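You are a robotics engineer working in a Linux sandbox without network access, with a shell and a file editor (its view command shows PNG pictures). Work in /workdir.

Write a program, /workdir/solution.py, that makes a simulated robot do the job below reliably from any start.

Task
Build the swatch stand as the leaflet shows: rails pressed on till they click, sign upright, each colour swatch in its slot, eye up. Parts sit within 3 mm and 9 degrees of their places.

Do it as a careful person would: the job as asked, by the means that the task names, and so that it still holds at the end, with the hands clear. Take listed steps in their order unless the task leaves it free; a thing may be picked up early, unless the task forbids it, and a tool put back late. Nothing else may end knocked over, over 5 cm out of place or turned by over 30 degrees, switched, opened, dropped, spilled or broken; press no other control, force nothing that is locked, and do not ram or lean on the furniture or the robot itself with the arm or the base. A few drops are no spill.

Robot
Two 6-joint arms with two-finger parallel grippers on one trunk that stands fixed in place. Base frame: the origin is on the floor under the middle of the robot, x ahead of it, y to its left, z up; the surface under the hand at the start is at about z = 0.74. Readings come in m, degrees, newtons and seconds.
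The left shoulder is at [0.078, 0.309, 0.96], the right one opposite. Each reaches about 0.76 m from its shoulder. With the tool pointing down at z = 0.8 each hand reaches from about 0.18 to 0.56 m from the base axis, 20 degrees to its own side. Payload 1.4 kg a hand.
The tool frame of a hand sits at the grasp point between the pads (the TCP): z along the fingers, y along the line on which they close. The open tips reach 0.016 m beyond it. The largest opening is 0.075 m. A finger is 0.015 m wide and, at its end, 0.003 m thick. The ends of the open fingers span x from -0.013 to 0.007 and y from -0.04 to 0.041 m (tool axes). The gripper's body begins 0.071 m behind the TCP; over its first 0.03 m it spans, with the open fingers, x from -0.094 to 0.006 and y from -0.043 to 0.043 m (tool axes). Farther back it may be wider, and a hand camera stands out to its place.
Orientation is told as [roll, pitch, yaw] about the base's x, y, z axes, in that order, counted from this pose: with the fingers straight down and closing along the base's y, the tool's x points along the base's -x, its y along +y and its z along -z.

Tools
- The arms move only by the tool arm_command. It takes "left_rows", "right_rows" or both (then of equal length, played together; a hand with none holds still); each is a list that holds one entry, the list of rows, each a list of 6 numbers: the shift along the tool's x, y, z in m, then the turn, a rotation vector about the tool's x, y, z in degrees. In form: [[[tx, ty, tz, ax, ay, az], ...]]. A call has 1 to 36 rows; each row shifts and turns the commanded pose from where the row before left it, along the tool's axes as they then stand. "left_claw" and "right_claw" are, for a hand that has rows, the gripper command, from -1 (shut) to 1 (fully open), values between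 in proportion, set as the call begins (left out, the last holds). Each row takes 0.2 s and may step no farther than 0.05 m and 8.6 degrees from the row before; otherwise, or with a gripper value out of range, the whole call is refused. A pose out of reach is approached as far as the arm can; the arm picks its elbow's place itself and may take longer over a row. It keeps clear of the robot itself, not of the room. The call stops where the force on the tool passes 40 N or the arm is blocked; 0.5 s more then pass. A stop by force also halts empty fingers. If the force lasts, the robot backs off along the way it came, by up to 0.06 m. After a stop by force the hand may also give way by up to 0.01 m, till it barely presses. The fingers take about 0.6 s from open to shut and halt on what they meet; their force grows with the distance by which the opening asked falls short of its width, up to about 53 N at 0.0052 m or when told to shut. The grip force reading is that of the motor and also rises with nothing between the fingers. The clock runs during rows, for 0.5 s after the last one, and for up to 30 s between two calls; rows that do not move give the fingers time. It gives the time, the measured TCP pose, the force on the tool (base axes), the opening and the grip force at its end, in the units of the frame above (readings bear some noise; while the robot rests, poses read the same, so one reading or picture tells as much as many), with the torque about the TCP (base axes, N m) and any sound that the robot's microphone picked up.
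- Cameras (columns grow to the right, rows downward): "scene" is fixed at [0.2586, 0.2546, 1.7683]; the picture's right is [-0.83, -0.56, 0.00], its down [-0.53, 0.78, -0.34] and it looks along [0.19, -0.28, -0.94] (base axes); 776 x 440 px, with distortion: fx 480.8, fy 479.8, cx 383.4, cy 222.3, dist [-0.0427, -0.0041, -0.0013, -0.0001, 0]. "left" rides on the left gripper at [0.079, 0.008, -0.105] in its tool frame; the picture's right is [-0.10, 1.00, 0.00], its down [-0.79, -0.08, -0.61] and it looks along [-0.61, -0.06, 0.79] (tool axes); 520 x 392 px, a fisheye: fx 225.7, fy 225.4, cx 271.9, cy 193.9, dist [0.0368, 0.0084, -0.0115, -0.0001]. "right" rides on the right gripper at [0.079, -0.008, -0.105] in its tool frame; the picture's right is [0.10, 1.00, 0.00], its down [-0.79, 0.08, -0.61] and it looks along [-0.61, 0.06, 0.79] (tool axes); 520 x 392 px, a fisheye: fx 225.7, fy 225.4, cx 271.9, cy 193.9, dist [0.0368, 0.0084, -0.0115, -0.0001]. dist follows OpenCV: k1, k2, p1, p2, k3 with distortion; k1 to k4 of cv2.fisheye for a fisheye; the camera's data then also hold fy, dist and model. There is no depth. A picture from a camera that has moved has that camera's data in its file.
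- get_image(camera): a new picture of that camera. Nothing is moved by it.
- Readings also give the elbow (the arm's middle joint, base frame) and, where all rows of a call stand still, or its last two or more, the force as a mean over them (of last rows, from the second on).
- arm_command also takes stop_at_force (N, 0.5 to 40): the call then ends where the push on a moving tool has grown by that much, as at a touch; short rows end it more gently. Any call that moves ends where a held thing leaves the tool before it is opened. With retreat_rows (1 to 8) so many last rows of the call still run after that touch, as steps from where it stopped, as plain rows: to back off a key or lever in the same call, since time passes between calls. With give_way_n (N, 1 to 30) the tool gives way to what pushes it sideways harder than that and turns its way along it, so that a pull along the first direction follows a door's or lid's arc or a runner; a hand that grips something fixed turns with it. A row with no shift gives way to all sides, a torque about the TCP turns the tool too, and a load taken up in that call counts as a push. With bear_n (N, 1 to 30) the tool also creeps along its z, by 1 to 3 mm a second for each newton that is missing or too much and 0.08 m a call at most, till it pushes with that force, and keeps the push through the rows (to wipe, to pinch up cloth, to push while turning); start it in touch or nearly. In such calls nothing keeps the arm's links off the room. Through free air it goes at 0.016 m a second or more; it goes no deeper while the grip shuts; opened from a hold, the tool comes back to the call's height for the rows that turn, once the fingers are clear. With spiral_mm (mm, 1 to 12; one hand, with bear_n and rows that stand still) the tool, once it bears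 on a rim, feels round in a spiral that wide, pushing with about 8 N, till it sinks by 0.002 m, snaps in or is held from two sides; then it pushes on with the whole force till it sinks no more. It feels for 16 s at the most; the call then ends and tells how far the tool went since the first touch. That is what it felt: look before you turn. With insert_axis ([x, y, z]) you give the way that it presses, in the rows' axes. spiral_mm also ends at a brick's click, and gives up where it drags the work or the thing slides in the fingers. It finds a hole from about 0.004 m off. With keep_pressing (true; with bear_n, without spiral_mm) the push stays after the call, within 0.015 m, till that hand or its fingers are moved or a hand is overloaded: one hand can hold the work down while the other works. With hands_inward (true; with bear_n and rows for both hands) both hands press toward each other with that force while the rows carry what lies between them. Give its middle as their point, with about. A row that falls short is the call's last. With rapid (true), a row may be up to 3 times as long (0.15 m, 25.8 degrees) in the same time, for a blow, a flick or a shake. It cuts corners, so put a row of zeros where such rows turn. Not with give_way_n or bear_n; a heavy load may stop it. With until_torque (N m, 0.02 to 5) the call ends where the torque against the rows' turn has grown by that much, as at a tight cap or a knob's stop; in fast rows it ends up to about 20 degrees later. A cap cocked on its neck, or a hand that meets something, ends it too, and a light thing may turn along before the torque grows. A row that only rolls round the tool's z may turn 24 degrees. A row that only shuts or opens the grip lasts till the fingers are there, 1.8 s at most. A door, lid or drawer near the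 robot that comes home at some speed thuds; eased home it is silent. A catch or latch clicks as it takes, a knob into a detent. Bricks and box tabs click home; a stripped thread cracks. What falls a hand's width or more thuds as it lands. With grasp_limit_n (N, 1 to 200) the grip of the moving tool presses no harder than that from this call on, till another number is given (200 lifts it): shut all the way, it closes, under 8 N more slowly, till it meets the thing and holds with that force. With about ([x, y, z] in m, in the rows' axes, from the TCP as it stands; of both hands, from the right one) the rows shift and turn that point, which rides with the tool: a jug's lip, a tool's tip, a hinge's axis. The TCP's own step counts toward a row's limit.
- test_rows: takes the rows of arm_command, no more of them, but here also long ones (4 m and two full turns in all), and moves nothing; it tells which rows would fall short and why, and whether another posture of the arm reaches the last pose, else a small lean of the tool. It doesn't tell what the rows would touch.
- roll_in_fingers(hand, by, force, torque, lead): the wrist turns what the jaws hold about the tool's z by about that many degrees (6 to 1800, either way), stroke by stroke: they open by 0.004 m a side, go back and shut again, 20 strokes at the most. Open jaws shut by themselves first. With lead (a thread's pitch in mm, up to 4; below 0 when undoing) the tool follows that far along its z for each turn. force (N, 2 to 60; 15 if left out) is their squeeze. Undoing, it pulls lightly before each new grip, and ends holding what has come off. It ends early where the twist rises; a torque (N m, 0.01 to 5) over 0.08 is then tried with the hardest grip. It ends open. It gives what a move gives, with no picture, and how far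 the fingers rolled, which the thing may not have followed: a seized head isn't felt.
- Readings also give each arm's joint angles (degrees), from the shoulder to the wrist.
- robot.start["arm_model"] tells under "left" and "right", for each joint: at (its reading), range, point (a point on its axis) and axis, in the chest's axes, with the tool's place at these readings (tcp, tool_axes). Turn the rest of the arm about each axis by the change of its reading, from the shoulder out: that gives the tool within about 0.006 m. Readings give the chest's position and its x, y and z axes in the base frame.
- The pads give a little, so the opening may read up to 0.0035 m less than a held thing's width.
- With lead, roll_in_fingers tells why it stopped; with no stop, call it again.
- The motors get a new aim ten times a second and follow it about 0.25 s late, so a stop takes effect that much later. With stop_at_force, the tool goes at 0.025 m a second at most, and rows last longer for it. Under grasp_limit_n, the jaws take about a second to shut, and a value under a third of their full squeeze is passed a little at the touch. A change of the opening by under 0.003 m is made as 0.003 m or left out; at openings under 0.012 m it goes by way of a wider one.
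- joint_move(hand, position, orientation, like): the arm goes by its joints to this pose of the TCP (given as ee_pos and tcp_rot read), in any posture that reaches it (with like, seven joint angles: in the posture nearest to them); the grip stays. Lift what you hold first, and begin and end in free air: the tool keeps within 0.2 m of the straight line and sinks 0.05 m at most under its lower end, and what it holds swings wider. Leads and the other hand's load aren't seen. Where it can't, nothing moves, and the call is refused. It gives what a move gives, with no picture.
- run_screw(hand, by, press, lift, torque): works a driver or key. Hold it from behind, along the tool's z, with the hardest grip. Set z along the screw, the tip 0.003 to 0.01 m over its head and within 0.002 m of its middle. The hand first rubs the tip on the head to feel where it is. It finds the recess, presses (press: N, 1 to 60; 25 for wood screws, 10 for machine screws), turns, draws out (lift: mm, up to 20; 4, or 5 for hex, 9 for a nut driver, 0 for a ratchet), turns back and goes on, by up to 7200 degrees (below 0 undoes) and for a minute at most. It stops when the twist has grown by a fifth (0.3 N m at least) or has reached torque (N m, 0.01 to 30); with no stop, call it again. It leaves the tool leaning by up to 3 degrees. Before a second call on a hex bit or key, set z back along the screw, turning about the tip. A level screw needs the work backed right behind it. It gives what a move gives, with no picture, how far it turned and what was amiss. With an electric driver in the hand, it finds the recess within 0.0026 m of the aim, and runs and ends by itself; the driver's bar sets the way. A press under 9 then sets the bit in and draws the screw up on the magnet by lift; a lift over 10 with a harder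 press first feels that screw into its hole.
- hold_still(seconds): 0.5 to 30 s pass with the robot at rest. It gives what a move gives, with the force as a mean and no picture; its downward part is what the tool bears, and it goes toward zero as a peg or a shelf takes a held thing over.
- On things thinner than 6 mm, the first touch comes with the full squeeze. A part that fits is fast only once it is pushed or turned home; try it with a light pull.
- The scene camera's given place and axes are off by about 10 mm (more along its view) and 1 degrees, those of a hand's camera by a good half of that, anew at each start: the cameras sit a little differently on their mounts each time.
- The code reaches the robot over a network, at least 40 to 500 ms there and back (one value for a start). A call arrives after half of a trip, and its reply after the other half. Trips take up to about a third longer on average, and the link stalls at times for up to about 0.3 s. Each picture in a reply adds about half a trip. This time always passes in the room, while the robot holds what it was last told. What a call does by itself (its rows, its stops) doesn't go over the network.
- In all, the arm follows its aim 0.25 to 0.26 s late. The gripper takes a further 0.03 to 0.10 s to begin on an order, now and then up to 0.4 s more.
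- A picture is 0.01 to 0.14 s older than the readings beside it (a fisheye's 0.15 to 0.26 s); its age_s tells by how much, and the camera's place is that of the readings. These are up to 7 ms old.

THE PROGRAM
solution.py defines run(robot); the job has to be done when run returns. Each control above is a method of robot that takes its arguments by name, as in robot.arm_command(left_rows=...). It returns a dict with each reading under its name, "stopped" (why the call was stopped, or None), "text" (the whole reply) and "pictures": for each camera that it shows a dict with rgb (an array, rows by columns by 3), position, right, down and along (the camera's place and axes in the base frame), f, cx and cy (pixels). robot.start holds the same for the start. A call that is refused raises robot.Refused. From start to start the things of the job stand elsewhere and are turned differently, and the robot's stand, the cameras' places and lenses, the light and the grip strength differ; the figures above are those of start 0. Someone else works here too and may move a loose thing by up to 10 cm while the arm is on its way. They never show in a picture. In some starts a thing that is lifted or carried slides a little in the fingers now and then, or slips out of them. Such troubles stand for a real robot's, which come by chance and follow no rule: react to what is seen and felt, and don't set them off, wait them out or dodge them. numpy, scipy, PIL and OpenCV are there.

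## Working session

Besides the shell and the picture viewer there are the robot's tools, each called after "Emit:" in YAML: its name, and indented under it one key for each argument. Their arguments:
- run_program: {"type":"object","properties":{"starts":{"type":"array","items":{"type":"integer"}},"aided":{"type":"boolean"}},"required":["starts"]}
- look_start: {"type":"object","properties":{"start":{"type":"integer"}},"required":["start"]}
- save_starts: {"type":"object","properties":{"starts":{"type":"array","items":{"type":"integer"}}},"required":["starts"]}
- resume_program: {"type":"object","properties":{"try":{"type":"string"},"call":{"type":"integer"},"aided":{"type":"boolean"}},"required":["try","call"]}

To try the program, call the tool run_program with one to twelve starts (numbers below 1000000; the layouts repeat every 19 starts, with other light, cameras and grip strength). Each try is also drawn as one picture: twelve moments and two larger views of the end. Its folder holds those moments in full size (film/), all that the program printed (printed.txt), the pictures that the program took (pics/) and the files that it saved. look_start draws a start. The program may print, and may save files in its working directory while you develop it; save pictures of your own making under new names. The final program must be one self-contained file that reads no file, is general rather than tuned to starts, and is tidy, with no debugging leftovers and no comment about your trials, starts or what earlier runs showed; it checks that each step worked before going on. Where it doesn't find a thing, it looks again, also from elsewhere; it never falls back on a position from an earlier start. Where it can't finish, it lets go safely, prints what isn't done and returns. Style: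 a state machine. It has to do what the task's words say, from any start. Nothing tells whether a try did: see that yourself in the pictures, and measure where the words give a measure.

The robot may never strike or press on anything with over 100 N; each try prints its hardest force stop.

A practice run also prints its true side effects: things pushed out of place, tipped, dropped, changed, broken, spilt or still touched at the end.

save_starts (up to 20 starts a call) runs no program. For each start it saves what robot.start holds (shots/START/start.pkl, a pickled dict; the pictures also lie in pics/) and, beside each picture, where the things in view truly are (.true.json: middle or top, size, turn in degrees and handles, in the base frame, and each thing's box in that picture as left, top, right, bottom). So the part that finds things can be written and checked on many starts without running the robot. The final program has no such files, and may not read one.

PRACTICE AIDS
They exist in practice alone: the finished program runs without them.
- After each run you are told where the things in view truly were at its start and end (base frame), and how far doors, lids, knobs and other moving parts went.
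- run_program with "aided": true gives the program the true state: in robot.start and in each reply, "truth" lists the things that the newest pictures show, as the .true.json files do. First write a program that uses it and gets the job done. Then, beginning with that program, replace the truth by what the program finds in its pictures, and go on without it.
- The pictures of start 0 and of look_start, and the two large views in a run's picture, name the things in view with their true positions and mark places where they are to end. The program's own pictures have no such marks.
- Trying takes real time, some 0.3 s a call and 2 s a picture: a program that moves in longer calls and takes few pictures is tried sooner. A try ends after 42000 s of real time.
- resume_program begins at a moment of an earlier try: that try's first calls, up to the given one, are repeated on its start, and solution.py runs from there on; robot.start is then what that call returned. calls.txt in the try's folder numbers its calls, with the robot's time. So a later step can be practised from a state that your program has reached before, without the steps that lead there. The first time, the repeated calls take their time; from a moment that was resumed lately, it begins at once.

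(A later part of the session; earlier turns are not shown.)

```bash
cd /workdir; cat src/a_base.py
```

```text
"""Builds the swatch stand: rails on the plinth, swatches in their slots, sign in the ridge.

Lengths are in mm and angles in degrees unless a name says otherwise. Both hand cameras feed one
Kalman filter that holds the poses of all parts and the errors of the arms; a state machine (Job)
picks, places and checks one part after the other.
"""
import re
import time
from copy import copy
from functools import cache
from itertools import product

import cv2
import numpy as np
from scipy.optimize import linear_sum_assignment
from scipy.spatial.transform import Rotation

# ---------------------------------------------------------------- geometry

UP = np.array([0.0, 0.0, 1.0])
TOOL_DOWN = np.diag([-1.0, 1.0, -1.0])
TABLE_Z = 740.0


def rx(angle):
    c, s = np.cos(np.radians(angle)), np.sin(np.radians(angle))
    return np.array([[1, 0, 0], [0, c, -s], [0, s, c]])


def ry(angle):
    c, s = np.cos(np.radians(angle)), np.sin(np.radians(angle))
    return np.array([[c, 0, s], [0, 1, 0], [-s, 0, c]])


def rz(angle):
    c, s = np.cos(np.radians(angle)), np.sin(np.radians(angle))
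    return np.array([[c, -s, 0], [s, c, 0], [0, 0, 1]])


def unit(vector):
    return vector / np.linalg.norm(vector)


def pose(position=(0, 0, 0), rotation=np.eye(3)):
    T = np.eye(4)
    T[:3, :3], T[:3, 3] = rotation, position
    return T


def inv(T):
    return pose(-T[:3, :3].T @ T[:3, 3], T[:3, :3].T)


def apply(T, points):
    return np.asarray(points, float) @ T[:3, :3].T + T[:3, 3]


def shifted(T, shift):
    return pose(T[:3, 3] + shift, T[:3, :3])


def nudged(T, step):
    """T shifted by step[:3] and turned about its own origin by step[3:] (rad), in its parent's axes."""
    return pose(T[:3, 3] + step[:3], Rotation.from_rotvec(step[3:]).as_matrix() @ T[:3, :3])


def difference(A, B):
    """The step for which nudged(A, step) is B."""
    return np.r_[B[:3, 3] - A[:3, 3], Rotation.from_matrix(B[:3, :3] @ A[:3, :3].T).as_rotvec()]


def distance(A, B):
    step = difference(A, B)
    return np.linalg.norm(step[:3]), np.degrees(np.linalg.norm(step[3:]))


def yaw_of(T):
    return np.degrees(np.arctan2(T[1, 0], T[0, 0]))


def wrap(angle, period=360):
    return (angle + period / 2) % period - period / 2


def tool_pose(position, yaw=0, lean=0, tilt=0):
    """A tool pointing down, leaning its tips away from its camera and tilted across the jaws."""
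    return pose(position, rz(yaw) @ rx(tilt) @ ry(-lean) @ TOOL_DOWN)


def ring(corners):
    """Each corner of a closed outline with the next one."""
    return zip(corners, corners[1:] + corners[:1])


def spread(shift, turn):
    """Six standard deviations (mm, rad) from one or three values each in mm and degrees."""
    return np.r_[np.broadcast_to(shift, 3), np.radians(np.broadcast_to(turn, 3))]


def frame_twists(origin, axes):
    """World twists (velocity at the world origin, turn) of shifts along and turns about given axes."""
    return np.block([[axes, np.cross(origin, axes.T).T], [np.zeros((3, 3)), axes]])


# ---------------------------------------------------------------- estimation

class Belief:
    """Joint covariance of everything that is estimated; each owner keeps its own mean."""

    def __init__(self):
        self.cov = np.zeros((0, 0))
        self.owners = []

    def add(self, owner, sigma):
        start = len(self.cov)
        owner.block = np.arange(start, start + len(sigma))
        self.cov = np.pad(self.cov, (0, len(sigma)))
        self.owners.append(owner)
        self.loosen(owner.block, sigma)

    def loosen(self, block, sigma):
        self.cov[block, block] += np.square(sigma)

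    def fade(self, block, keep, sigma):
        """Keeps only a share of what is known of a block and fills up with a fresh prior."""
        keep = np.broadcast_to(keep, len(block))
        self.cov[block] *= keep[:, None]
        self.cov[:, block] *= keep
        self.loosen(block, sigma * np.sqrt(1 - keep ** 2))

    def shift(self, step):
        for owner in self.owners:
            if step[owner.block].any():
                owner.nudge(step[owner.block])

    def save(self):
        return self.cov.copy(), [(owner.parent, owner.mean) for owner in self.owners]

    def restore(self, saved):
        self.cov = saved[0].copy()
        for owner, (parent, mean) in zip(self.owners, saved[1]):
            owner.parent, owner.mean = parent, mean


class Frame:
    """An estimated pose (mean) in a parent frame; no parent means the robot's base."""

    def __init__(self, belief, parent=None, mean=np.eye(4), sigma=np.zeros(6)):
        self.belief, self.parent, self.mean = belief, parent, mean
        belief.add(self, sigma)

    @property
    def T(self):
        return self.parent.T @ self.mean if self.parent else self.mean

    def nudge(self, step):
        self.mean = nudged(self.mean, step)

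    def put(self, parent, mean, sigma):
        self.parent, self.mean = parent, mean
        self.belief.fade(self.block, 0.0, sigma)

    def loosen(self, sigma, pivot=None):
        """Allows for a motion by shifts and by turns about a pivot, both in the parent's axes."""
        lever = np.zeros(3) if pivot is None else pivot - self.mean[:3, 3]
        motions = frame_twists(lever, np.eye(3)) * sigma
        self.belief.cov[np.ix_(self.block, self.block)] += motions @ motions.T

    def twists(self):
        """World twist of this frame for each entry of the belief."""
        G = self.parent.twists() if self.parent else np.zeros((6, len(self.belief.cov)))
        G[:, self.block] = frame_twists(self.T[:3, 3], self.parent.T[:3, :3] if self.parent else np.eye(3))
        return G


# ---------------------------------------------------------------- arms

UPPER_ARM, FOREARM, FOREARM_BEND, WRIST_LINK = 264.0, 252.24, 13.76, 74.0
WRIST_TO_TCP = np.array([44.0, 0.0, 166.3])
JOINT_LOW = np.array([-120, -88, 0, -88, -88, -118])
JOINT_HIGH = np.array([120, 118, 175, 88, 88, 118])
OFFSET_SIGMA = np.radians([1.0, 1.0, 1.0, 2.0, 2.5, 2.5])
SAG = np.radians([0.0, 0.0, 1.6, 2.9, 1.7, 0.0])
SAG_SIGMA = np.radians([0.0, 1.0, 1.5, 3.0, 3.0, 2.0])
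PLAY_SIGMA = np.radians([0.1, 0.08, 0.1, 0.2, 0.3, 0.3])
BACKLASH = np.array([0.1, 0, 0, 0, 0, 0.04])
STIFFNESS = np.array([80, 80, 80, 10, 10, 10])
FRICTION_LAG = np.array([0.25, 0.3, 0.25, 0.4, 0.4, 0.4])


def frame_room(T):
    """How far the hand's camera is in front of or above the robot's frame."""
    x, _, z = apply(T, (79, 0, -105))
    return max(x - 200, z - 870)


class Arm:
    """One arm: kinematics, latest readings, and the estimated difference between read and true joints.

    The difference (mean, rad) is a fixed offset, a sag under the hand's weight and a changing play;
    the slack of the gears comes on top of it.
    """

    def __init__(self, name, belief, start):
        self.name, self.belief = name, belief
        self.side = 1 if name == "left" else -1
        self.base = np.array([60.0, 300.0 * self.side, 960.0])
        self.mean = np.r_[np.zeros(6), SAG, np.zeros(6)]
        belief.add(self, np.r_[OFFSET_SIGMA, SAG_SIGMA, PLAY_SIGMA])
        self.parent = self.joints = self.held = self.grip_width = self.cached = None
        self.slack, self.astray = np.zeros(6), False
        self.read(start)
        self.command, self.gain, self.sides = self.reading, np.ones(3, np.float32), np.tile(SIDE_LIGHT, (8, 1))
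        self.droop, self.friction, self.heading = np.zeros(6), FRICTION_LAG.copy(), np.zeros(6)
        self.mount = inv(self.reading) @ camera_pose(start["pictures"][name])
        self.camera = Frame(belief, self, self.mount, spread((6, 4, 8), 0.5))

    def read(self, reply):
        roll, pitch, yaw = reply[self.name + "_tcp_rot"]
        self.reading = pose(1000 * np.array(reply[self.name + "_ee_pos"]), rz(yaw) @ ry(pitch) @ rx(roll) @ TOOL_DOWN)
        self.opening = 1000 * reply[self.name + "_opening"]
        joints = self.inverse(self.reading)[0]
        if self.joints is not None:
            self.slack = np.clip(self.slack - (joints - self.joints), -BACKLASH, BACKLASH)
            self.forget_play(np.exp(-np.abs(joints - self.joints).mean() / 3 - np.abs(joints - self.joints) / 2))
        self.joints = joints

    def forget_play(self, keep):
        self.belief.fade(self.block[12:], keep, PLAY_SIGMA)
        self.mean = np.r_[self.mean[:12], self.mean[12:] * keep]

    def nudge(self, step):
        self.mean = self.mean + step

    def chain(self, q):
        """TCP pose, and a point on and the direction of each joint axis."""
        plane = rz(q[0])
        shoulder = self.base + plane[:, 0] * 20
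        elbow = shoulder + plane @ ry(q[1]) @ UP * UPPER_ARM
        fold = elbow + plane @ ry(q[1] + q[2] - FOREARM_BEND) @ UP * FOREARM
        link = plane @ ry(q[1] + q[2] + q[3] - 180)
        wrist = fold - link[:, 2] * WRIST_LINK
        hand = link @ rx(q[4]) @ rz(q[5])
        T = pose(wrist + hand @ TOOL_DOWN @ WRIST_TO_TCP, hand @ TOOL_DOWN)
        points = np.array([self.base, shoulder, elbow, fold, wrist, wrist])
        return T, points, np.array([UP, plane[:, 1], plane[:, 1], plane[:, 1], link[:, 0], hand[:, 2]])

    def inverse(self, T):
        """Joint angles for a TCP pose, and the room left to the nearest limit (mm of reach or degrees)."""
        wrist = T[:3, 3] - T[:3, :3] @ WRIST_TO_TCP - self.base
        azimuth = np.degrees(np.arctan2(wrist[1], wrist[0]))
        M = rz(-azimuth) @ T[:3, :3] @ TOOL_DOWN
        pitch = np.arctan2(M[0, 2], M[2, 2])
        out = np.hypot(*wrist[:2]) - 20 + WRIST_LINK * np.sin(pitch)
        high = wrist[2] + WRIST_LINK * np.cos(pitch)
        span = np.hypot(out, high)
        bend = np.arccos(np.clip((span ** 2 - UPPER_ARM ** 2 - FOREARM ** 2) / (2 * UPPER_ARM * FOREARM), -1, 1))
        shoulder = np.arctan2(out, high) - np.arctan2(FOREARM * np.sin(bend), UPPER_ARM + FOREARM * np.cos(bend))
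        elbow = bend + np.radians(FOREARM_BEND)
        q = np.r_[azimuth, np.degrees([shoulder, elbow, pitch + np.pi - shoulder - elbow,
                                       np.arcsin(np.clip(-M[1, 2], -1, 1)), np.arctan2(M[1, 0], M[1, 1])])]
        return q, min(UPPER_ARM + FOREARM - span, (q - JOINT_LOW).min(), (JOINT_HIGH - q).min())

    def levers(self, q):
        """Lever (m) of the hand's weight about each joint."""
        T, points, axes = self.chain(q)
        return (axes * np.cross(T[:3, 3] - 130 * T[:3, 2] - points, -UP)).sum(1) / 1000

    def error(self, q):
        return np.degrees(self.mean[:6] + self.mean[6:12] * self.levers(q) + self.mean[12:]) + self.slack

    @property
    def T(self):
        """Where the tool truly is."""
        if not self.cached or self.cached[0] is not self.joints or self.cached[1] is not self.mean:
            self.cached = self.joints, self.mean, self.chain(self.joints + self.error(self.joints))[0]
        return self.cached[2]

    def twists(self):
        _, points, axes = self.chain(self.joints + self.error(self.joints))
        joint = np.vstack([np.cross(points, axes).T, axes.T])
        G = np.zeros((6, len(self.belief.cov)))
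        G[:, self.block] = np.hstack([joint, joint * self.levers(self.joints), joint])
        return G

    def aim(self, T):
        """The joint readings at which the tool truly is at T."""
        q = self.inverse(T)[0]
        return q - self.error(q)

    def commanded(self, q):
        """The pose to command so that the joints come to these readings, the elbow kept a little bent."""
        q = q + self.droop
        q = q + max(0, FOREARM_BEND + 6 - q[2]) * np.array([0, -0.49, 1, -0.51, 0, 0])
        return self.chain(np.clip(q, JOINT_LOW, JOINT_HIGH))[0]

    def wind_up(self, force, point):
        """How far the joints have to be commanded beyond their place to exert a force (N) at a point."""
        _, points, axes = self.chain(self.joints + self.error(self.joints))
        return np.degrees((axes * np.cross(point - points, force)).sum(1) / 1000 / STIFFNESS)

    def learn_lag(self, travel):
        """Splits what the joints fell short of their command into a droop and a friction part."""
        surprise = self.inverse(self.command)[0] - self.joints - self.droop - self.heading * self.friction
        surprise *= (travel * self.heading > 0.05) | (surprise * self.heading > 0)
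        self.droop += 0.55 * surprise
        self.friction = np.clip(self.friction + 0.12 * surprise * self.heading, 0.1, 1.5)

    def room(self, T):
        """The least margin of a true tool pose to the joint limits, the reach and the robot's own frame."""
        q, room = self.inverse(T)
        if room < -10:
            return room
        read = self.chain(q - self.error(q))[0]
        return min(room, self.inverse(read)[1], frame_room(read))


# ---------------------------------------------------------------- parts

COLOURS = dict(
    table=(174, 155, 120), tray=(172, 165, 146), wood=(218, 184, 132), plinth=(80, 80, 82), bevel=(58, 58, 58),
    steel=(150, 150, 152), sign=(228, 228, 228), finger=(70, 70, 72),
    white=(230, 230, 230), grey=(150, 155, 160), brown=(150, 108, 80), black=(58, 57, 55),
    green=(70, 160, 95), teal=(55, 162, 160), blue=(70, 108, 205), purple=(130, 85, 185),
    red=(198, 65, 60), orange=(238, 125, 55), yellow=(232, 198, 55), pink=(225, 118, 165))
SIDE_LIGHT = np.array([0.63, 0.59, 0.54])
OTHER_LIGHTS = np.array([(0.38, 0.35, 0.31), (0.95, 0.93, 0.9)])
ROWS = dict(high=("white", "grey", "brown", "black"), middle=("green", "teal", "blue", "purple"),
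            low=("red", "orange", "yellow", "pink"))
RAIL_HEIGHT = dict(low=16, middle=32, high=48)
RAIL_Y = dict(low=-62, middle=-14, high=34)
SLOT_X, SLOT_DEPTH, RIDGE_DEPTH, CHAMFER = (-60, -20, 20, 60), 10, 14, 1.5
SLAB, RAIL_Z, RIDGE_TOP, RIDGE_Y, TENON_X, TENON_TOP = 13, 13.4, 27, 78.5, 87, 22
CORNER = 8
TRAY_FLOOR, STRIP_TOP, SIGN_STRIP_X = 4, 16, 100
TRAY_PLACES = tuple(product((-85, -25), (-70, 0, 70)))


class Body(Frame):
    """A part made of convex pieces, with dark holes in top faces and the edges that cameras can follow.

    Its origin is the middle of its underside, x runs along it and z is up. Each piece lies between
    a low and a high bound along each of the normals, the first three of which are x, y and z.
    Its bars (a frame at the fingertips' height, and a width) are what it can be slid by.
    """

    def __init__(self, belief, name, slants=()):
        super().__init__(belief)
        self.name, self.kind, self.holder, self.seat = name, name, None, None
        self.normals = np.array([*np.eye(3), *slants])
        self.low, self.high = np.zeros((2, 0, len(self.normals)))
        self.colour, self.points, self.tangents = np.zeros((3, 0, 3))
        self.holes, self.bars = np.zeros((0, 6)), []

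    def piece(self, corners, colour):
        bounds = np.array(corners) @ self.normals.T
        self.low, self.high = np.vstack([self.low, bounds.min(0)]), np.vstack([self.high, bounds.max(0)])
        self.colour = np.vstack([self.colour, COLOURS[colour]])

    def box(self, low, high, colour, edges="tvb"):
< truncated lines 361-638 >
...      self.view, self.points, self.owners = view, points, owners
        self.pixels = view.project(points)
        run = view.project(points + tangents) - self.pixels
        self.length = np.linalg.norm(run, axis=1) + 1e-9
        self.along = run / self.length[:, None]
        self.across = self.along[:, ::-1] * (1, -1)
        self.crosses = np.abs(tangents @ axes) < 0.5 * np.linalg.norm(tangents, axis=1, keepdims=True)
        self.step = np.zeros((len(points), 1, 3), np.float32)

    def __len__(self):
        return len(self.points)

    def only(self, which):
        some = copy(self)
        vars(some).update({name: value[which] for name, value in vars(self).items() if name != "view"})
        return some

    @classmethod
    def on_bodies(cls, view, bodies, scene, gap=2.5, lights=OTHER_LIGHTS):
        marks = cls(view, np.vstack([apply(b.T, b.points) for b in bodies]),
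                    np.vstack([b.tangents @ b.T[:3, :3].T for b in bodies]),
                    np.concatenate([np.full(len(b.points), k) for k, b in enumerate(bodies)]), bodies[0].T[:3, :3])
        spaced = np.diff(np.floor(np.cumsum(np.minimum(marks.length / gap, 1)) + 1e-6), prepend=-1) > 0
        marks = marks.only(spaced & view.sees(marks.pixels) & (marks.length > 0.25))
        eye = view.camera.T[:3, 3]
        ranges = np.linalg.norm(marks.points - eye, axis=1)
        marks = marks.only(cast(scene, eye, (marks.points - eye) / ranges[:, None])[0] > ranges - 1.2)
        beside = marks.pixels[:, None] + np.array([-1.6, -0.25, 0.25, 1.6])[:, None] * marks.across[:, None]
        reach, colour, facing = cast(scene, eye, view.rays(beside.reshape(-1, 2)), view.tints)
        lights = [view.sides[octant(facing)], *lights]
        colours = np.stack([shaded(colour, facing, light) for light in lights], 1).reshape(-1, 4, len(lights), 3)
        steps = np.diff(np.minimum(colours, 255 * view.gain) @ OPPONENT.T, axis=1)
        sizes = np.linalg.norm(steps[:, :, 0], axis=2)
        marks.step = steps[:, 1].astype(np.float32)
        outward = np.sign(reach[2::4] - reach[1::4])[:, None]
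        for k, body in enumerate(bodies):
            own = marks.owners == k
            if body in view.tints and own.any():
                beyond = sample(view.blurred(1), marks.pixels[own] + 6 * outward[own] * marks.across[own])
                marks.step[own, 1:] = marks.step[own, :1]
                marks.step[own, 0] = outward[own] * (beyond - OPPONENT @ view.tints[body])
        return marks.only((sizes[:, 1] > 14) & (sizes[:, 0] + sizes[:, 2] < 0.45 * sizes[:, 1]))

    @classmethod
    def on_fingers(cls, view):
        points, tangents = [], []
        for side, line in product((-1, 1), (FINGER_OUTER, FINGER_TIP, FINGER_INNER)):
            line = apply(view.arm.T, view.finger(line, side))
            for a, b in zip(line, line[1:]):
                points += [a + (b - a) * t for t in np.linspace(0.1, 0.9, 8)]
                tangents += [(b - a) * side / 8] * 8
        marks = cls(view, np.array(points), np.array(tangents), np.zeros(len(points), int), np.zeros((3, 3)))
        marks.step[:] = OPPONENT @ np.subtract(COLOURS["table"], COLOURS["finger"])
        return marks

    def match(self, change):
        """Part of a colour change that lies along each mark's step, and how well it fits (0 to 1)."""
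        sizes = np.linalg.norm(self.step, axis=2, keepdims=True) + 1e-6
        along = np.max([np.einsum("...c,...c->...", change, way) for way in (self.step / np.maximum(sizes, 14)).swapaxes(0, 1)], 0)
        strength = np.clip(along / (0.3 * sizes[:, 0, 0] + 8), -0.3, 1)
        return along, strength * along ** 2 / (np.einsum("...c,...c->...", change, change) + 1e-3)

    def agreement(self, pixels, blur=0):
        image, reach = self.view.blurred(blur), self.across * (1 + 0.8 * blur)
        return self.match(sample(image, pixels + reach) - sample(image, pixels - reach))[1]

    def scores(self, pixels, blur=0):
        """The mean agreement of the marks that show a shift along x, y and z, and that of all."""
        agreement = self.agreement(pixels, blur)
        mean = agreement.sum(-1, keepdims=True) / (len(self) + 3)
        return np.concatenate([(agreement @ self.crosses + 4 * mean) / (self.crosses.sum(0) + 4) + 0.05, mean], -1)

    def score(self):
        return self.scores(self.pixels).min() if len(self) else 0.0

    def evidence(self):
        """How much more speaks for these edges than against them."""
        return np.sum(self.agreement(self.pixels) - 0.3) if len(self) else 0.0

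    def find(self, pixels, radius):
        """Offset across each mark to the best edge within the radius, and that edge's quality."""
        offsets = np.arange(-radius - 1.5, radius + 1.51, 0.5)
        line = pixels + offsets[:, None, None] * self.across
        profile = sum(sample(self.view.levels[0], line + t * self.along) for t in (-1, 0, 1)) / 3
        strength, quality = self.match(profile[4:] - profile[:-4])
        peak = (strength[1:-1] >= strength[:-2]) & (strength[1:-1] > strength[2:])
        rank = np.maximum(quality[1:-1], 0) * peak * np.exp(-0.5 * (offsets[3:-3, None] / radius) ** 2)
        best, each = rank.argmax(0) + 1, np.arange(len(self))
        before, at, after = (strength[best + k, each] for k in (-1, 0, 1))
        fine = np.clip(0.25 * (before - after) / np.minimum(before - 2 * at + after, -1e-6), -0.5, 0.5)
        return offsets[2:-2][best] + fine, quality[best, each] * (rank.max(0) > 0)

    def link(self, twists):
        """Notes how each mark moves, in space and in the picture, with m twists of its owner relative to the camera."""
        rate = np.stack([self.view.project(self.points + 0.01 * e) - self.pixels for e in np.eye(3)], -1) / 0.01
        twists = twists[self.owners]
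        self.motion = twists[:, :3] + np.cross(twists[:, 3:], self.points[:, :, None], axis=1)
        self.slope = np.einsum("nc,ncd,ndm->nm", self.across, rate, self.motion)

    def moved(self, steps):
        return self.view.project(self.points + np.tensordot(steps, self.motion, (-1, -1)))

    def information(self, weight):
        """What the marks tell, in units of the prior; their errors are taken to average out only in part."""
        weight = weight * min(1, 25 / (weight.sum() + 1e-9)) / EDGE_NOISE ** 2
        return self.slope.T @ (self.slope * weight[:, None]) + np.eye(self.slope.shape[1]), weight

    def solve(self, step, spent, radii):
        """Robust least squares for a step in units of the prior, of which some is spent already."""
        for radius in radii:
            offset, quality = self.find(self.moved(step), radius)
            wanted, noise = self.slope @ step + offset, max(radius / 4, EDGE_NOISE)
            for scale in (2 * noise, noise, noise):
                information, weight = self.information(quality / (1 + ((wanted - self.slope @ step) / scale) ** 2))
                step = np.linalg.solve(information, self.slope.T @ (weight * wanted) - spent)
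        return step, information


def fit(view, frames, make_marks, need, close=False):
    """Updates the belief from the edges of some frames in a view, without a search if they are known
    to be close. Returns the agreement (0 to 1); below the needed one nothing is changed."""
    belief = view.camera.belief
    saved = belief.save()
    G = np.vstack([frame.twists() - view.camera.twists() for frame in frames])
    variance, axes = np.linalg.eigh(G @ belief.cov @ G.T)
    used = variance > 1e-10
    basis = belief.cov @ G.T @ axes[:, used] / np.sqrt(variance[used])
    twists = (G @ basis).reshape(len(frames), 6, -1)
    spent = np.zeros(used.sum())
    for radii in ((6, 4, 3, 2), (3, 2, 1.5), (1.5, 1.5))[2 * close:]:
        marks = make_marks()
        if len(marks) < 8:
            belief.restore(saved)
            return 0.0
        marks.link(twists)
        step = np.zeros(len(spent)) if close or spent.any() else search(marks, radii)
        step, information = marks.solve(step, spent, radii[-3:])
        belief.shift(basis @ step)
        spent = spent + step
    score = make_marks().score()
    if score < need:
        belief.restore(saved)
    else:
        belief.cov -= basis @ (np.eye(len(spent)) - np.linalg.inv(information)) @ basis.T
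    return score


def search(marks, radii):
    """The best starting step among random draws: first from the prior, then along the edges that fit."""
    random = np.random.default_rng(0)
    some = marks.only(np.argsort(random.random(len(marks)) * (marks.crosses @ marks.crosses.sum(0).clip(1) ** -1.0 + 1e-9) ** -0.7)[:200])
    best = none = np.zeros(marks.slope.shape[1])
    weight = np.zeros(len(marks))
    for tries in (8, 4):
        root = np.linalg.cholesky(np.linalg.inv(marks.information(weight)[0]))
        blur = np.sqrt(2 * np.mean(np.sum((some.slope @ root) ** 2, 1)))
        if blur < 1.2:
            break
        draws = best + np.vstack([none, 1.3 * random.normal(size=(int(min(300 * tries, 60 * blur ** 2)), len(none))) @ root.T])
        scores = some.agreement(some.moved(draws), 2).mean(1)
        steps = [best] + [some.solve(draws[k], none, radii)[0] for k in np.argsort(-scores)[:tries]]
        best = max(steps, key=lambda step: marks.scores(marks.moved(step)).mean() - 0.002 * step @ step)
        scores = marks.scores(marks.moved(best))[:3]
        if scores.min() > 0.55:
            break
        weight = 1.0 * ~marks.crosses[:, scores.argmin()]
    return best


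def family(holder, scene):
    """A body and everything that sits in it."""
    return [holder] + [part for body in scene if body.parent is holder for part in family(body, scene)]


def no_bonus(view, T, shifts):
    return 0.0


def scan(view, bodies, poses, shifts, blur, bonus=no_bonus):
    """Tries the first body, with what sits in it, at each pose with each shift. Returns placings, best first."""
    tried, body = [], bodies[0]
    before, body.parent = (body.parent, body.mean), None
    for body.mean in poses:
        marks = Marks.on_bodies(view, bodies, bodies, gap=5, lights=())
        if len(marks) < 8:
            continue
        marks = marks.only(np.unique(np.linspace(0, len(marks) - 1, 70).astype(int)))
        pixels = view.project(marks.points + shifts[:, None])
        seen = view.sees(pixels)
        scores = 2 * (marks.agreement(pixels, blur) * seen).sum(1) / (seen.sum(1) + len(marks)) + bonus(view, body.T, shifts)
        tried += [(scores[k], shifted(body.T, shifts[k])) for k in np.argsort(-scores)[:12]]
    body.parent, body.mean = before
    return [T for _, T in sorted(tried, key=lambda item: -item[0])[:150]]


def distinct(poses, count):
    kept = []
    for T in poses:
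        if len(kept) < count and not any(np.all(np.less(distance(T, other), (8, 6))) for other in kept):
            kept.append(T)
    return kept


def choose(views, body, scene, guesses, sigma, need, bonus=no_bonus):
    """Fits a body to the views from each guess and leaves it at the best result. Returns its score, or 0."""
    belief, bodies, scene = body.belief, family(body, scene), list(dict.fromkeys(scene + [body]))
    camera, start, best, result = views[0].camera, belief.save(), need, None
    for T in distinct(guesses, len(guesses)):
        body.put(None, T, sigma)
        for view in views:
            fit(view, bodies, lambda: Marks.on_bodies(view, bodies, scene), 0.1)
        marks = [Marks.on_bodies(view, bodies, scene) for view in views]
        score = sum(each.score() * len(each) for each in marks) / (sum(map(len, marks)) + 10)
        score += np.sum(bonus(views[0], body.T, np.zeros((1, 3))))
        if score > best:
            best, result = score, (body.T, inv(camera.T) @ body.T)
        belief.restore(start)
    if not result:
        return 0.0
    body.put(None, result[0], sigma * (6, 6, 1, 1, 1, 3))
    for _ in range(2):
        G = body.twists() - camera.twists()
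        twist = frame_twists(body.T[:3, 3], np.eye(3)) @ difference(body.T, camera.T @ result[1])
        belief.shift(belief.cov @ G.T @ np.linalg.solve(G @ belief.cov @ G.T, twist))
    for view in views:
        fit(view, bodies, lambda: Marks.on_bodies(view, bodies, scene), 0.1, close=view is views[0])
    return best


def hunt(views, body, scene, poses, shifts, need, blur=2, tries=8, bonus=no_bonus):
    """Searches views for a body that rests on something level."""
    guesses = [T for view in views for T in distinct(scan(view, family(body, scene), poses, shifts, blur, bonus), tries)]
    return choose(views, body, scene, guesses, ON_LEVEL, need, bonus)


def apart_from(bodies, part):
    """A bonus that rules out placings at which a part would lie inside other bodies."""
    def bonus(view, T, shifts):
        core = apply(T, np.linspace(-0.8, 0.8, 5)[:, None] * (part.high[0, 0], 0, 0) + (0, 0, part.height / 2))
        inside = [(body.outside((core + shifts[:, None]).reshape(-1, 3)) < part.width / 4).all(2) for body in bodies if body is not part]
        return -1.0 * np.hstack(inside).reshape(len(shifts), -1).any(1)
    return bonus


def swatch_contrast(view, T, shifts):
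    """How far the places for swatches in a tray stand out from the gaps beside them (0 to 0.5)."""
    spots = apply(T, [[(x, y + side, 36) for side in (0, -33, 33)] for x, y in TRAY_PLACES])
    colours = sample(view.blurred(2), view.project(spots + shifts[:, None, None]))
    contrast = np.linalg.norm(colours[:, :, 1:] - colours[:, :, :1], axis=3).min(2)
    return 0.5 * np.minimum(contrast / 70, 1).mean(1)


def swatch_colour(views, swatch):
    """The colour of a swatch in a tray: the hue of its face, as bright as its top edge is beside the strip's top."""
    def colour(view, spots):
        pixels = view.project(apply(swatch.T, list(spots)))
        return np.median(sample(view.rgb, pixels), 0) * view.gain + 1, view.sees(pixels).mean()

    face, ratios = colour(views[0], product(range(-9, 10, 3), (0,), range(26, 45, 3)))[0], []
    for view in views:
        top, shows = colour(view, product(range(-6, 7, 2), (0,), (swatch.height,)))
        strip = colour(view, product((-31, -26, -21, 21, 26, 31), (-3, 0, 3), (STRIP_TOP - TRAY_FLOOR,)))[0]
        ratios += [top.mean() / strip.mean()] * (1 + 4 * int(shows > 0.5))
    return face / face.mean() * np.median(ratios) * np.mean(COLOURS["tray"] * SIDE_LIGHT)


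def name_colours(colours, names):
    """Gives each measured colour a different one of the names."""
    def features(rgb):
        return np.log(np.asarray(rgb, float) + 15) @ OPPONENT.T
    lit = [COLOURS[name] * SIDE_LIGHT for name in names]
    cost = np.linalg.norm(features(colours)[:, None] - features(lit), axis=2)
    return [names[k] for k in linear_sum_assignment(cost ** 2)[1]]


def grid(half_x, half_y, step_x, step_y, rotation=np.eye(3)):
    xs, ys = (step * np.arange(-(half // step), half // step + 1) for half, step in ((half_x, step_x), (half_y, step_y)))
    return np.array([(x, y, 0) for x in xs for y in ys]) @ rotation.T
```

```bash
cd /workdir; sed -n 360,640p src/a_base.py
```

```text
    def box(self, low, high, colour, edges="tvb"):
        """Adds a box with its top (t), vertical (v) and bottom (b) edges."""
        self.piece([low, high], colour)
        corners = [(low[0], low[1]), (high[0], low[1]), (high[0], high[1]), (low[0], high[1])]
        for a, b in ring(corners):
            ends = dict(t=((*a, high[2]), (*b, high[2])), b=((*a, low[2]), (*b, low[2])),
                        v=((*a, low[2]), (*a, high[2])))
            for kind in edges:
                self.edge(*ends[kind])

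    def outside(self, points):
        """How far each point lies outside each piece's box along x, y and z (below 0: between its faces)."""
        local = apply(inv(self.T), points)[:, None]
        return np.maximum(self.low[:, :3] - local, local - self.high[:, :3])

    def hole(self, x, y, z, half_x, half_y, chamfer=CHAMFER):
        self.holes = np.vstack([self.holes, (x, y, z, half_x, half_y, chamfer)])
        for rim in {0, chamfer}:
            corners = [(x + i * (half_x + rim), y + j * (half_y + rim), z - chamfer + rim)
                       for i, j in ((-1, -1), (1, -1), (1, 1), (-1, 1))]
            for a, b in ring(corners):
                self.edge(a, b, trim=0.5 + rim)

    def edge(self, a, b, step=2.0, trim=1.5):
        run = np.subtract(b, a, dtype=float)
        length = np.linalg.norm(run)
        count = max(1, round((length - 2 * trim) / step))
        along = trim + (np.arange(count) + 0.5) / count * (length - 2 * trim)
        self.points = np.vstack([self.points, a + along[:, None] * run / length])
        self.tangents = np.vstack([self.tangents, np.tile(run * step / length, (count, 1))])


def make_plinth(belief):
    body = Body(belief, "plinth")
    body.box((-105, -92, 5), (105, 92, SLAB - 2), "bevel", "tb")
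    body.box((-103, -90, 3), (103, 90, SLAB), "plinth", "t")
    body.box((-95, RIDGE_Y - 9, SLAB), (95, RIDGE_Y + 9, RIDGE_TOP), "plinth", "tv")
    body.hole(0, RIDGE_Y, RIDGE_TOP, 85.4, 2.3)
    body.bars.append((pose((0, RIDGE_Y, SLAB + 3.5)), 18))
    for x, y in product((-TENON_X, TENON_X), RAIL_Y.values()):
        body.box((x - 5, y - 2, SLAB), (x + 5, y + 2, TENON_TOP - 0.6), "steel", "t")
    return body


def make_tray(belief):
    body = Body(belief, "tray")
    body.box((-127.5, -135, 0), (127.5, 135, TRAY_FLOOR), "tray", "")
    for a, b in (((-127.5, -135), (-127.5, 135)), ((-127.5, -135), (127.5, -135)), ((-127.5, 135), (127.5, 135))):
        body.edge((*a, 0), (*b, 0))
    for side in (-1, 1):
        body.box((126 * side - 1.5, -135, TRAY_FLOOR), (126 * side + 1.5, 135, 12), "tray", "tb" if side < 0 else "")
        body.box((-127.5, 133.5 * side - 1.5, TRAY_FLOOR), (127.5, 133.5 * side + 1.5, 12), "tray", "tb")
    for x in sorted({x for x, _ in TRAY_PLACES}):
        body.box((x - 7, -105, TRAY_FLOOR), (x + 7, 105, STRIP_TOP), "tray")
        body.bars.append((pose((x, 0, TRAY_FLOOR + 3.5), rz(90)), 14))
    return body


def make_rail(belief, name):
    body = Body(belief, name + " rail")
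    body.kind, body.height, body.width, body.depth = "rail", RAIL_HEIGHT[name], 22, TENON_TOP - RAIL_Z
    body.box((-99, -11, 0), (99, 11, body.height), "wood")
    for x in SLOT_X:
        body.hole(x, 0, body.height, 15.35, 2.3)
    for x in (-TENON_X, TENON_X):
        body.hole(x, 0, body.height, 5.9, 2.3)
    return body


def make_swatch(belief):
    body = Body(belief, "swatch", [ry(angle) @ UP for angle in (-60, -30, 30, 60)])
    body.kind, body.height, body.width, body.depth = "swatch", 50, 4, SLOT_DEPTH
    half = [(15, 0)] + [(15 - CORNER, 50 - CORNER) + CORNER / ry(15)[0, 0] * ry(angle)[::2, 2] for angle in (75, 45, 15)]
    outline = half + [(-x, z) for x, z in half[::-1]]
    body.piece([(x, y, z) for x, z in outline for y in (-2, 2)], "grey")
    for (a, b), y in product(ring(outline), (-2, 2)):
        body.edge((a[0], y, a[1]), (b[0], y, b[1]), trim=0.06 * np.hypot(a[0] - b[0], a[1] - b[1]))
    return body


def make_sign(belief):
    body = Body(belief, "sign")
    body.kind, body.height, body.width, body.depth = "sign", 128, 4, RIDGE_DEPTH
    body.box((-85, -2, 0), (85, 2, 128), "sign")
    for z, names in zip((119.7, 108.5, 97.2), ROWS.values()):
        for x, name in zip((11, 30.5, 50, 69.5), names):
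            corners = [(x + i * 8.5, -2.02, z + j * 5) for i, j in ((-1, -1), (1, -1), (1, 1), (-1, 1))]
            body.piece([*corners, (x, 0, z)], name)
            for a, b in ring(corners):
                body.edge(a, b, step=4)
    return body


def make_leaflet(belief):
    body = Body(belief, "leaflet")
    body.box((150, -215, 0), (330, 215, 300), "sign", "")
    return body


# ---------------------------------------------------------------- vision

OPPONENT = np.array([[1 / 3, 1 / 3, 1 / 3], [1.5, -1.5, 0], [0.9, 0.9, -1.8]], np.float32)
EDGE_NOISE = 0.35
ON_LEVEL = spread((5, 5, 0.3), (0.1, 0.1, 3))
FACE_SPOTS = np.array(list(product((-9, -3, 3, 9), (0,), range(5, 46, 5))))
FINGER_OUTER = np.array([[7.2, 2.6, 13.6], [7.15, 5.35, -1], [7.25, 7.64, -14.2], [7.3, 15.9, -34], [7.3, 23.4, -52]])
FINGER_INNER = np.array([[-37.55, 1.58, -24], [-23.5, 0.5, -9], [-12.4, 0.05, 4], [-1.4, 0.17, 15]])
FINGER_TIP = np.array([[7.6, 0.9, 12.2], [7.4, 1.7, 12.85]])
FINGER_ROOT = np.array([[7.3, 27, -60], [7.3, 0, -60], [7.3, 0, 14], [-70, 4, -58]])


def camera_pose(picture):
    U, _, V = np.linalg.svd(np.array([picture["right"], picture["down"], picture["along"]]).T)
    return pose(1000 * np.array(picture["position"]), U @ V)


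def sample(image, pixels):
    flat = pixels.reshape(-1, 2).astype(np.float32)
    grid = np.pad(flat, ((0, -len(flat) % 1024), (0, 0))).reshape(-1, 1024, 2)
    values = cv2.remap(image, grid, None, cv2.INTER_LINEAR, borderMode=cv2.BORDER_REPLICATE)
    return values.reshape(-1, 3)[:len(flat)].reshape(*pixels.shape[:-1], 3)


def cast(bodies, eye, rays, tints=()):
    """Range, colour and outward normal of what unit rays from the eye meet first.
    A body with a tint shows that colour all over, as a top face does."""
    reach = np.where(rays[:, 2] < -1e-3, (TABLE_Z - eye[2]) / np.minimum(rays[:, 2], -1e-3), 9e3)
    colour, facing = np.tile(np.array(COLOURS["table"], float), (len(rays), 1)), np.tile(UP, (len(rays), 1))
    for body in bodies:
        T = body.T
        normals = T[:3, :3] @ body.normals.T
        start, way = (eye - T[:3, 3]) @ normals, rays @ normals
        way[np.abs(way) < 1e-9] = 1e-9
        a, b = (body.low.min(0) - start) / way, (body.high.max(0) - start) / way
        leave = np.maximum(a, b).min(1)
        near = np.nonzero((np.minimum(a, b).max(1) < np.minimum(leave, reach)) & (leave > 0))[0]
        if not len(near):
            continue
        a, b = (body.low - start) / way[near, None], (body.high - start) / way[near, None]
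        walls = np.minimum(a, b)
        enter = walls.max(2)
        enter[(enter > np.maximum(a, b).min(2)) | (enter < 0)] = np.inf
        hit = np.nonzero(enter.min(1) < reach[near])[0]
        piece, near = enter[hit].argmin(1), near[hit]
        face, reach[near] = walls[hit, piece].argmax(1), enter[hit, piece]
        colour[near], facing[near] = body.colour[piece], -np.sign(way[near, face, None]) * normals.T[face]
        if body in tints:
            colour[near], facing[near] = tints[body], UP
        start, way = start[:3], way[:, :3]
        off = (start + way[near] * reach[near, None])[:, None] - body.holes[:, :3]
        ray, hole = np.nonzero((np.abs(off[..., :2]) < body.holes[:, 3:5] + body.holes[:, 5:]).all(2) & (np.abs(off[..., 2]) < 1e-3))
        mouth = near[ray]
        deeper = body.holes[hole, 5] / np.abs(way[mouth, 2])
        reach[mouth] += deeper
        colour[mouth[(np.abs(off[ray, hole, :2] + way[mouth, :2] * deeper[:, None]) < body.holes[hole, 3:5]).all(1)]] *= 0.42
    return reach, colour, facing


def colour_gap(seen, own, limit, light):
    """How unlike its own colour a surface looks, below 1 for what shade or this much light can do.
    Near the camera's limit, colours wash out."""
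    lit = np.outer(np.linspace(0.59, max(light, 0.59), 6), own * SIDE_LIGHT / SIDE_LIGHT[1])
    washed = np.clip(0.8 * ((lit / limit).max(1, keepdims=True) - 0.8), 0, 0.6)
    lit = np.minimum(lit, limit) * (1 - washed) + limit * washed
    seen, lit, own = (np.log(np.add(rgb, 20)) @ OPPONENT.T for rgb in (seen, lit, own))
    return np.linalg.norm((seen - lit) / (0.75, 0.25, 0.3) / (1, *[1 + 1.5 * np.hypot(*own[1:])] * 2), axis=-1).min()


def octant(facing):
    return np.round(np.arctan2(facing[..., 1], facing[..., 0]) / (np.pi / 4)).astype(int) % 8


def shaded(colour, facing, side_light):
    return colour * (1 + (side_light - 1) * np.minimum(1 - facing[:, 2:], 1.2))


class View:
    """A picture from a hand's fisheye camera, in brightness and two colour differences."""

    def __init__(self, arm, picture, scene):
        self.arm, self.camera = arm, arm.camera
        self.rgb = picture["rgb"].astype(np.float32)
        self.focal = np.array([picture["f"], picture["fy"]])
        self.centre = np.array([picture["cx"], picture["cy"]])
        self.lens = np.r_[picture["dist"][3::-1], 1]
        self.clear = self.clear_of_gripper()
        self.gain, self.sides = self.measure_light(scene)
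        self.levels = {0: self.rgb * self.gain @ OPPONENT.T}
        self.tints = {}

    def measure_light(self, scene):
        """The gain for each colour channel that makes top faces as bright as the models,
        and how much light falls on the side faces of each octant."""
        arm, pixels = self.arm, np.mgrid[50:480:6, 20:240:6].reshape(2, -1).T
        reach, colour, facing = cast(scene, self.camera.T[:3, 3], self.rays(pixels))
        actual = sample(self.rgb, pixels) + 1
        usable = self.sees(pixels) & (reach < 450) & (colour.min(1) > 110)
        top = usable & (facing[:, 2] > 0.9) & (actual.min(1) > 60)
        if top.sum() > 60:
            arm.gain = np.median((colour / actual)[top], 0).astype(np.float32)
        light, arm.sides = actual * arm.gain / colour, arm.sides.copy()
        side = usable & (np.abs(facing[:, 2]) < 0.3) & (light.min(1) > 0.3) & (np.ptp(np.log(light / SIDE_LIGHT), axis=1) < 0.4)
        for k in range(8):
            some = light[side & (octant(facing) == k)]
            if len(some) > 15:
                arm.sides[k] = np.percentile(some, 60, 0)
        return arm.gain, arm.sides

    def face_colour(self, swatch, scene):
        """The colour of a swatch's face, if enough of it shows."""
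        eye, spots = self.camera.T[:3, 3], apply(swatch.T, FACE_SPOTS)
        ranges = np.linalg.norm(spots - eye, axis=1)
        rays, pixels = (spots - eye) / ranges[:, None], self.project(spots)
        slant = np.abs(rays @ swatch.T[:3, 1])
        shows = self.sees(pixels) & (slant > ranges / 600) & (cast(scene, eye, rays)[0] > ranges - 3 / (slant + 1e-6))
        return np.median(sample(self.rgb, pixels[shows]), 0) * self.gain if shows.sum() >= 8 else None

    def take_tints(self, swatches, scene):
        """Notes how the swatches look in this light, where that suits their own colours."""
        for swatch in swatches:
            colour = self.face_colour(swatch, scene)
            if colour is not None and colour_gap(colour, swatch.colour[0], 255 * self.gain, 1.3 * self.sides.max()) < 1:
                self.tints[swatch] = colour
            else:
                self.tints.pop(swatch, None)

    def blurred(self, sigma):
        if sigma not in self.levels:
            self.levels[sigma] = cv2.GaussianBlur(self.levels[0], (0, 0), sigma)
        return self.levels[sigma]

    def project(self, points, T=None):
        T = self.camera.T if T is None else T
        local = (points - T[:3, 3]) @ T[:3, :3]
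        radius = np.hypot(local[..., 0], local[..., 1]) + 1e-9
        angle = np.minimum(np.arctan2(radius, local[..., 2]), 1.5)
        return local[..., :2] * (angle * np.polyval(self.lens, angle ** 2) / radius)[..., None] * self.focal + self.centre

    def rays(self, pixels):
        plane = (pixels - self.centre) / self.focal
        angle = radius = np.linalg.norm(plane, axis=-1) + 1e-12
        for _ in range(4):
            angle = radius / np.polyval(self.lens, angle ** 2)
        return np.concatenate([plane * (np.sin(angle) / radius)[..., None], np.cos(angle)[..., None]], -1) @ self.camera.T[:3, :3].T

    def finger(self, points, side):
        """Points of a finger, in the tool's axes, at the present opening."""
        return (points + (0, self.arm.opening / 2, 0)) * (1, side, 1)

    def clear_of_gripper(self):
        height, width = self.rgb.shape[:2]
        clear = np.zeros((height, width), np.uint8)
        cv2.circle(clear, (width // 2, height // 2), 245, 1, -1)
        front = self.project(np.array([[8, y, -56] for y in np.linspace(-75, 75, 9)]), self.camera.mean)
        cv2.fillPoly(clear, [np.vstack([front, (front[-1, 0], height), (front[0, 0], height)]).astype(np.int32)], 0)
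        for side in (-1, 1):
            for outline in (np.vstack([FINGER_OUTER, FINGER_ROOT[:3]]), np.vstack([FINGER_ROOT[2:0:-1], FINGER_ROOT[3:], FINGER_INNER])):
                outline = np.linspace(outline, np.roll(outline, -1, 0), 5, axis=1).reshape(-1, 3)
                pixels = self.project(self.finger(outline, side), self.camera.mean)
                cv2.fillPoly(clear, [pixels.round().astype(np.int32)], 0)
        return cv2.erode(clear, np.ones((7, 7), np.uint8), borderValue=0).astype(bool)

    def hide(self, points):
        """Leaves out the part of the picture that something convex covers."""
        hull = cv2.convexHull(self.project(points).round().astype(np.int32))
        cover = cv2.fillConvexPoly(np.zeros(self.clear.shape, np.uint8), hull, 1)
        self.clear &= ~cv2.dilate(cover, np.ones((5, 5), np.uint8)).astype(bool)

    def sees(self, pixels):
        at = np.clip(pixels + 0.5, 0, np.array(self.clear.shape[::-1]) - 1).astype(int)
        return self.clear[at[..., 1], at[..., 0]]


class Marks:
    """Points on visible edges, each with the steps of colour that are expected across it in different light
    and with the axes of its body along which a shift would show there."""

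    def __init__(self, view, points, tangents, owners, axes):
        self.view, self.points, self.owners = view, points, owners
        self.pixels = view.project(points)
        run = view.project(points + tangents) - self.pixels
```

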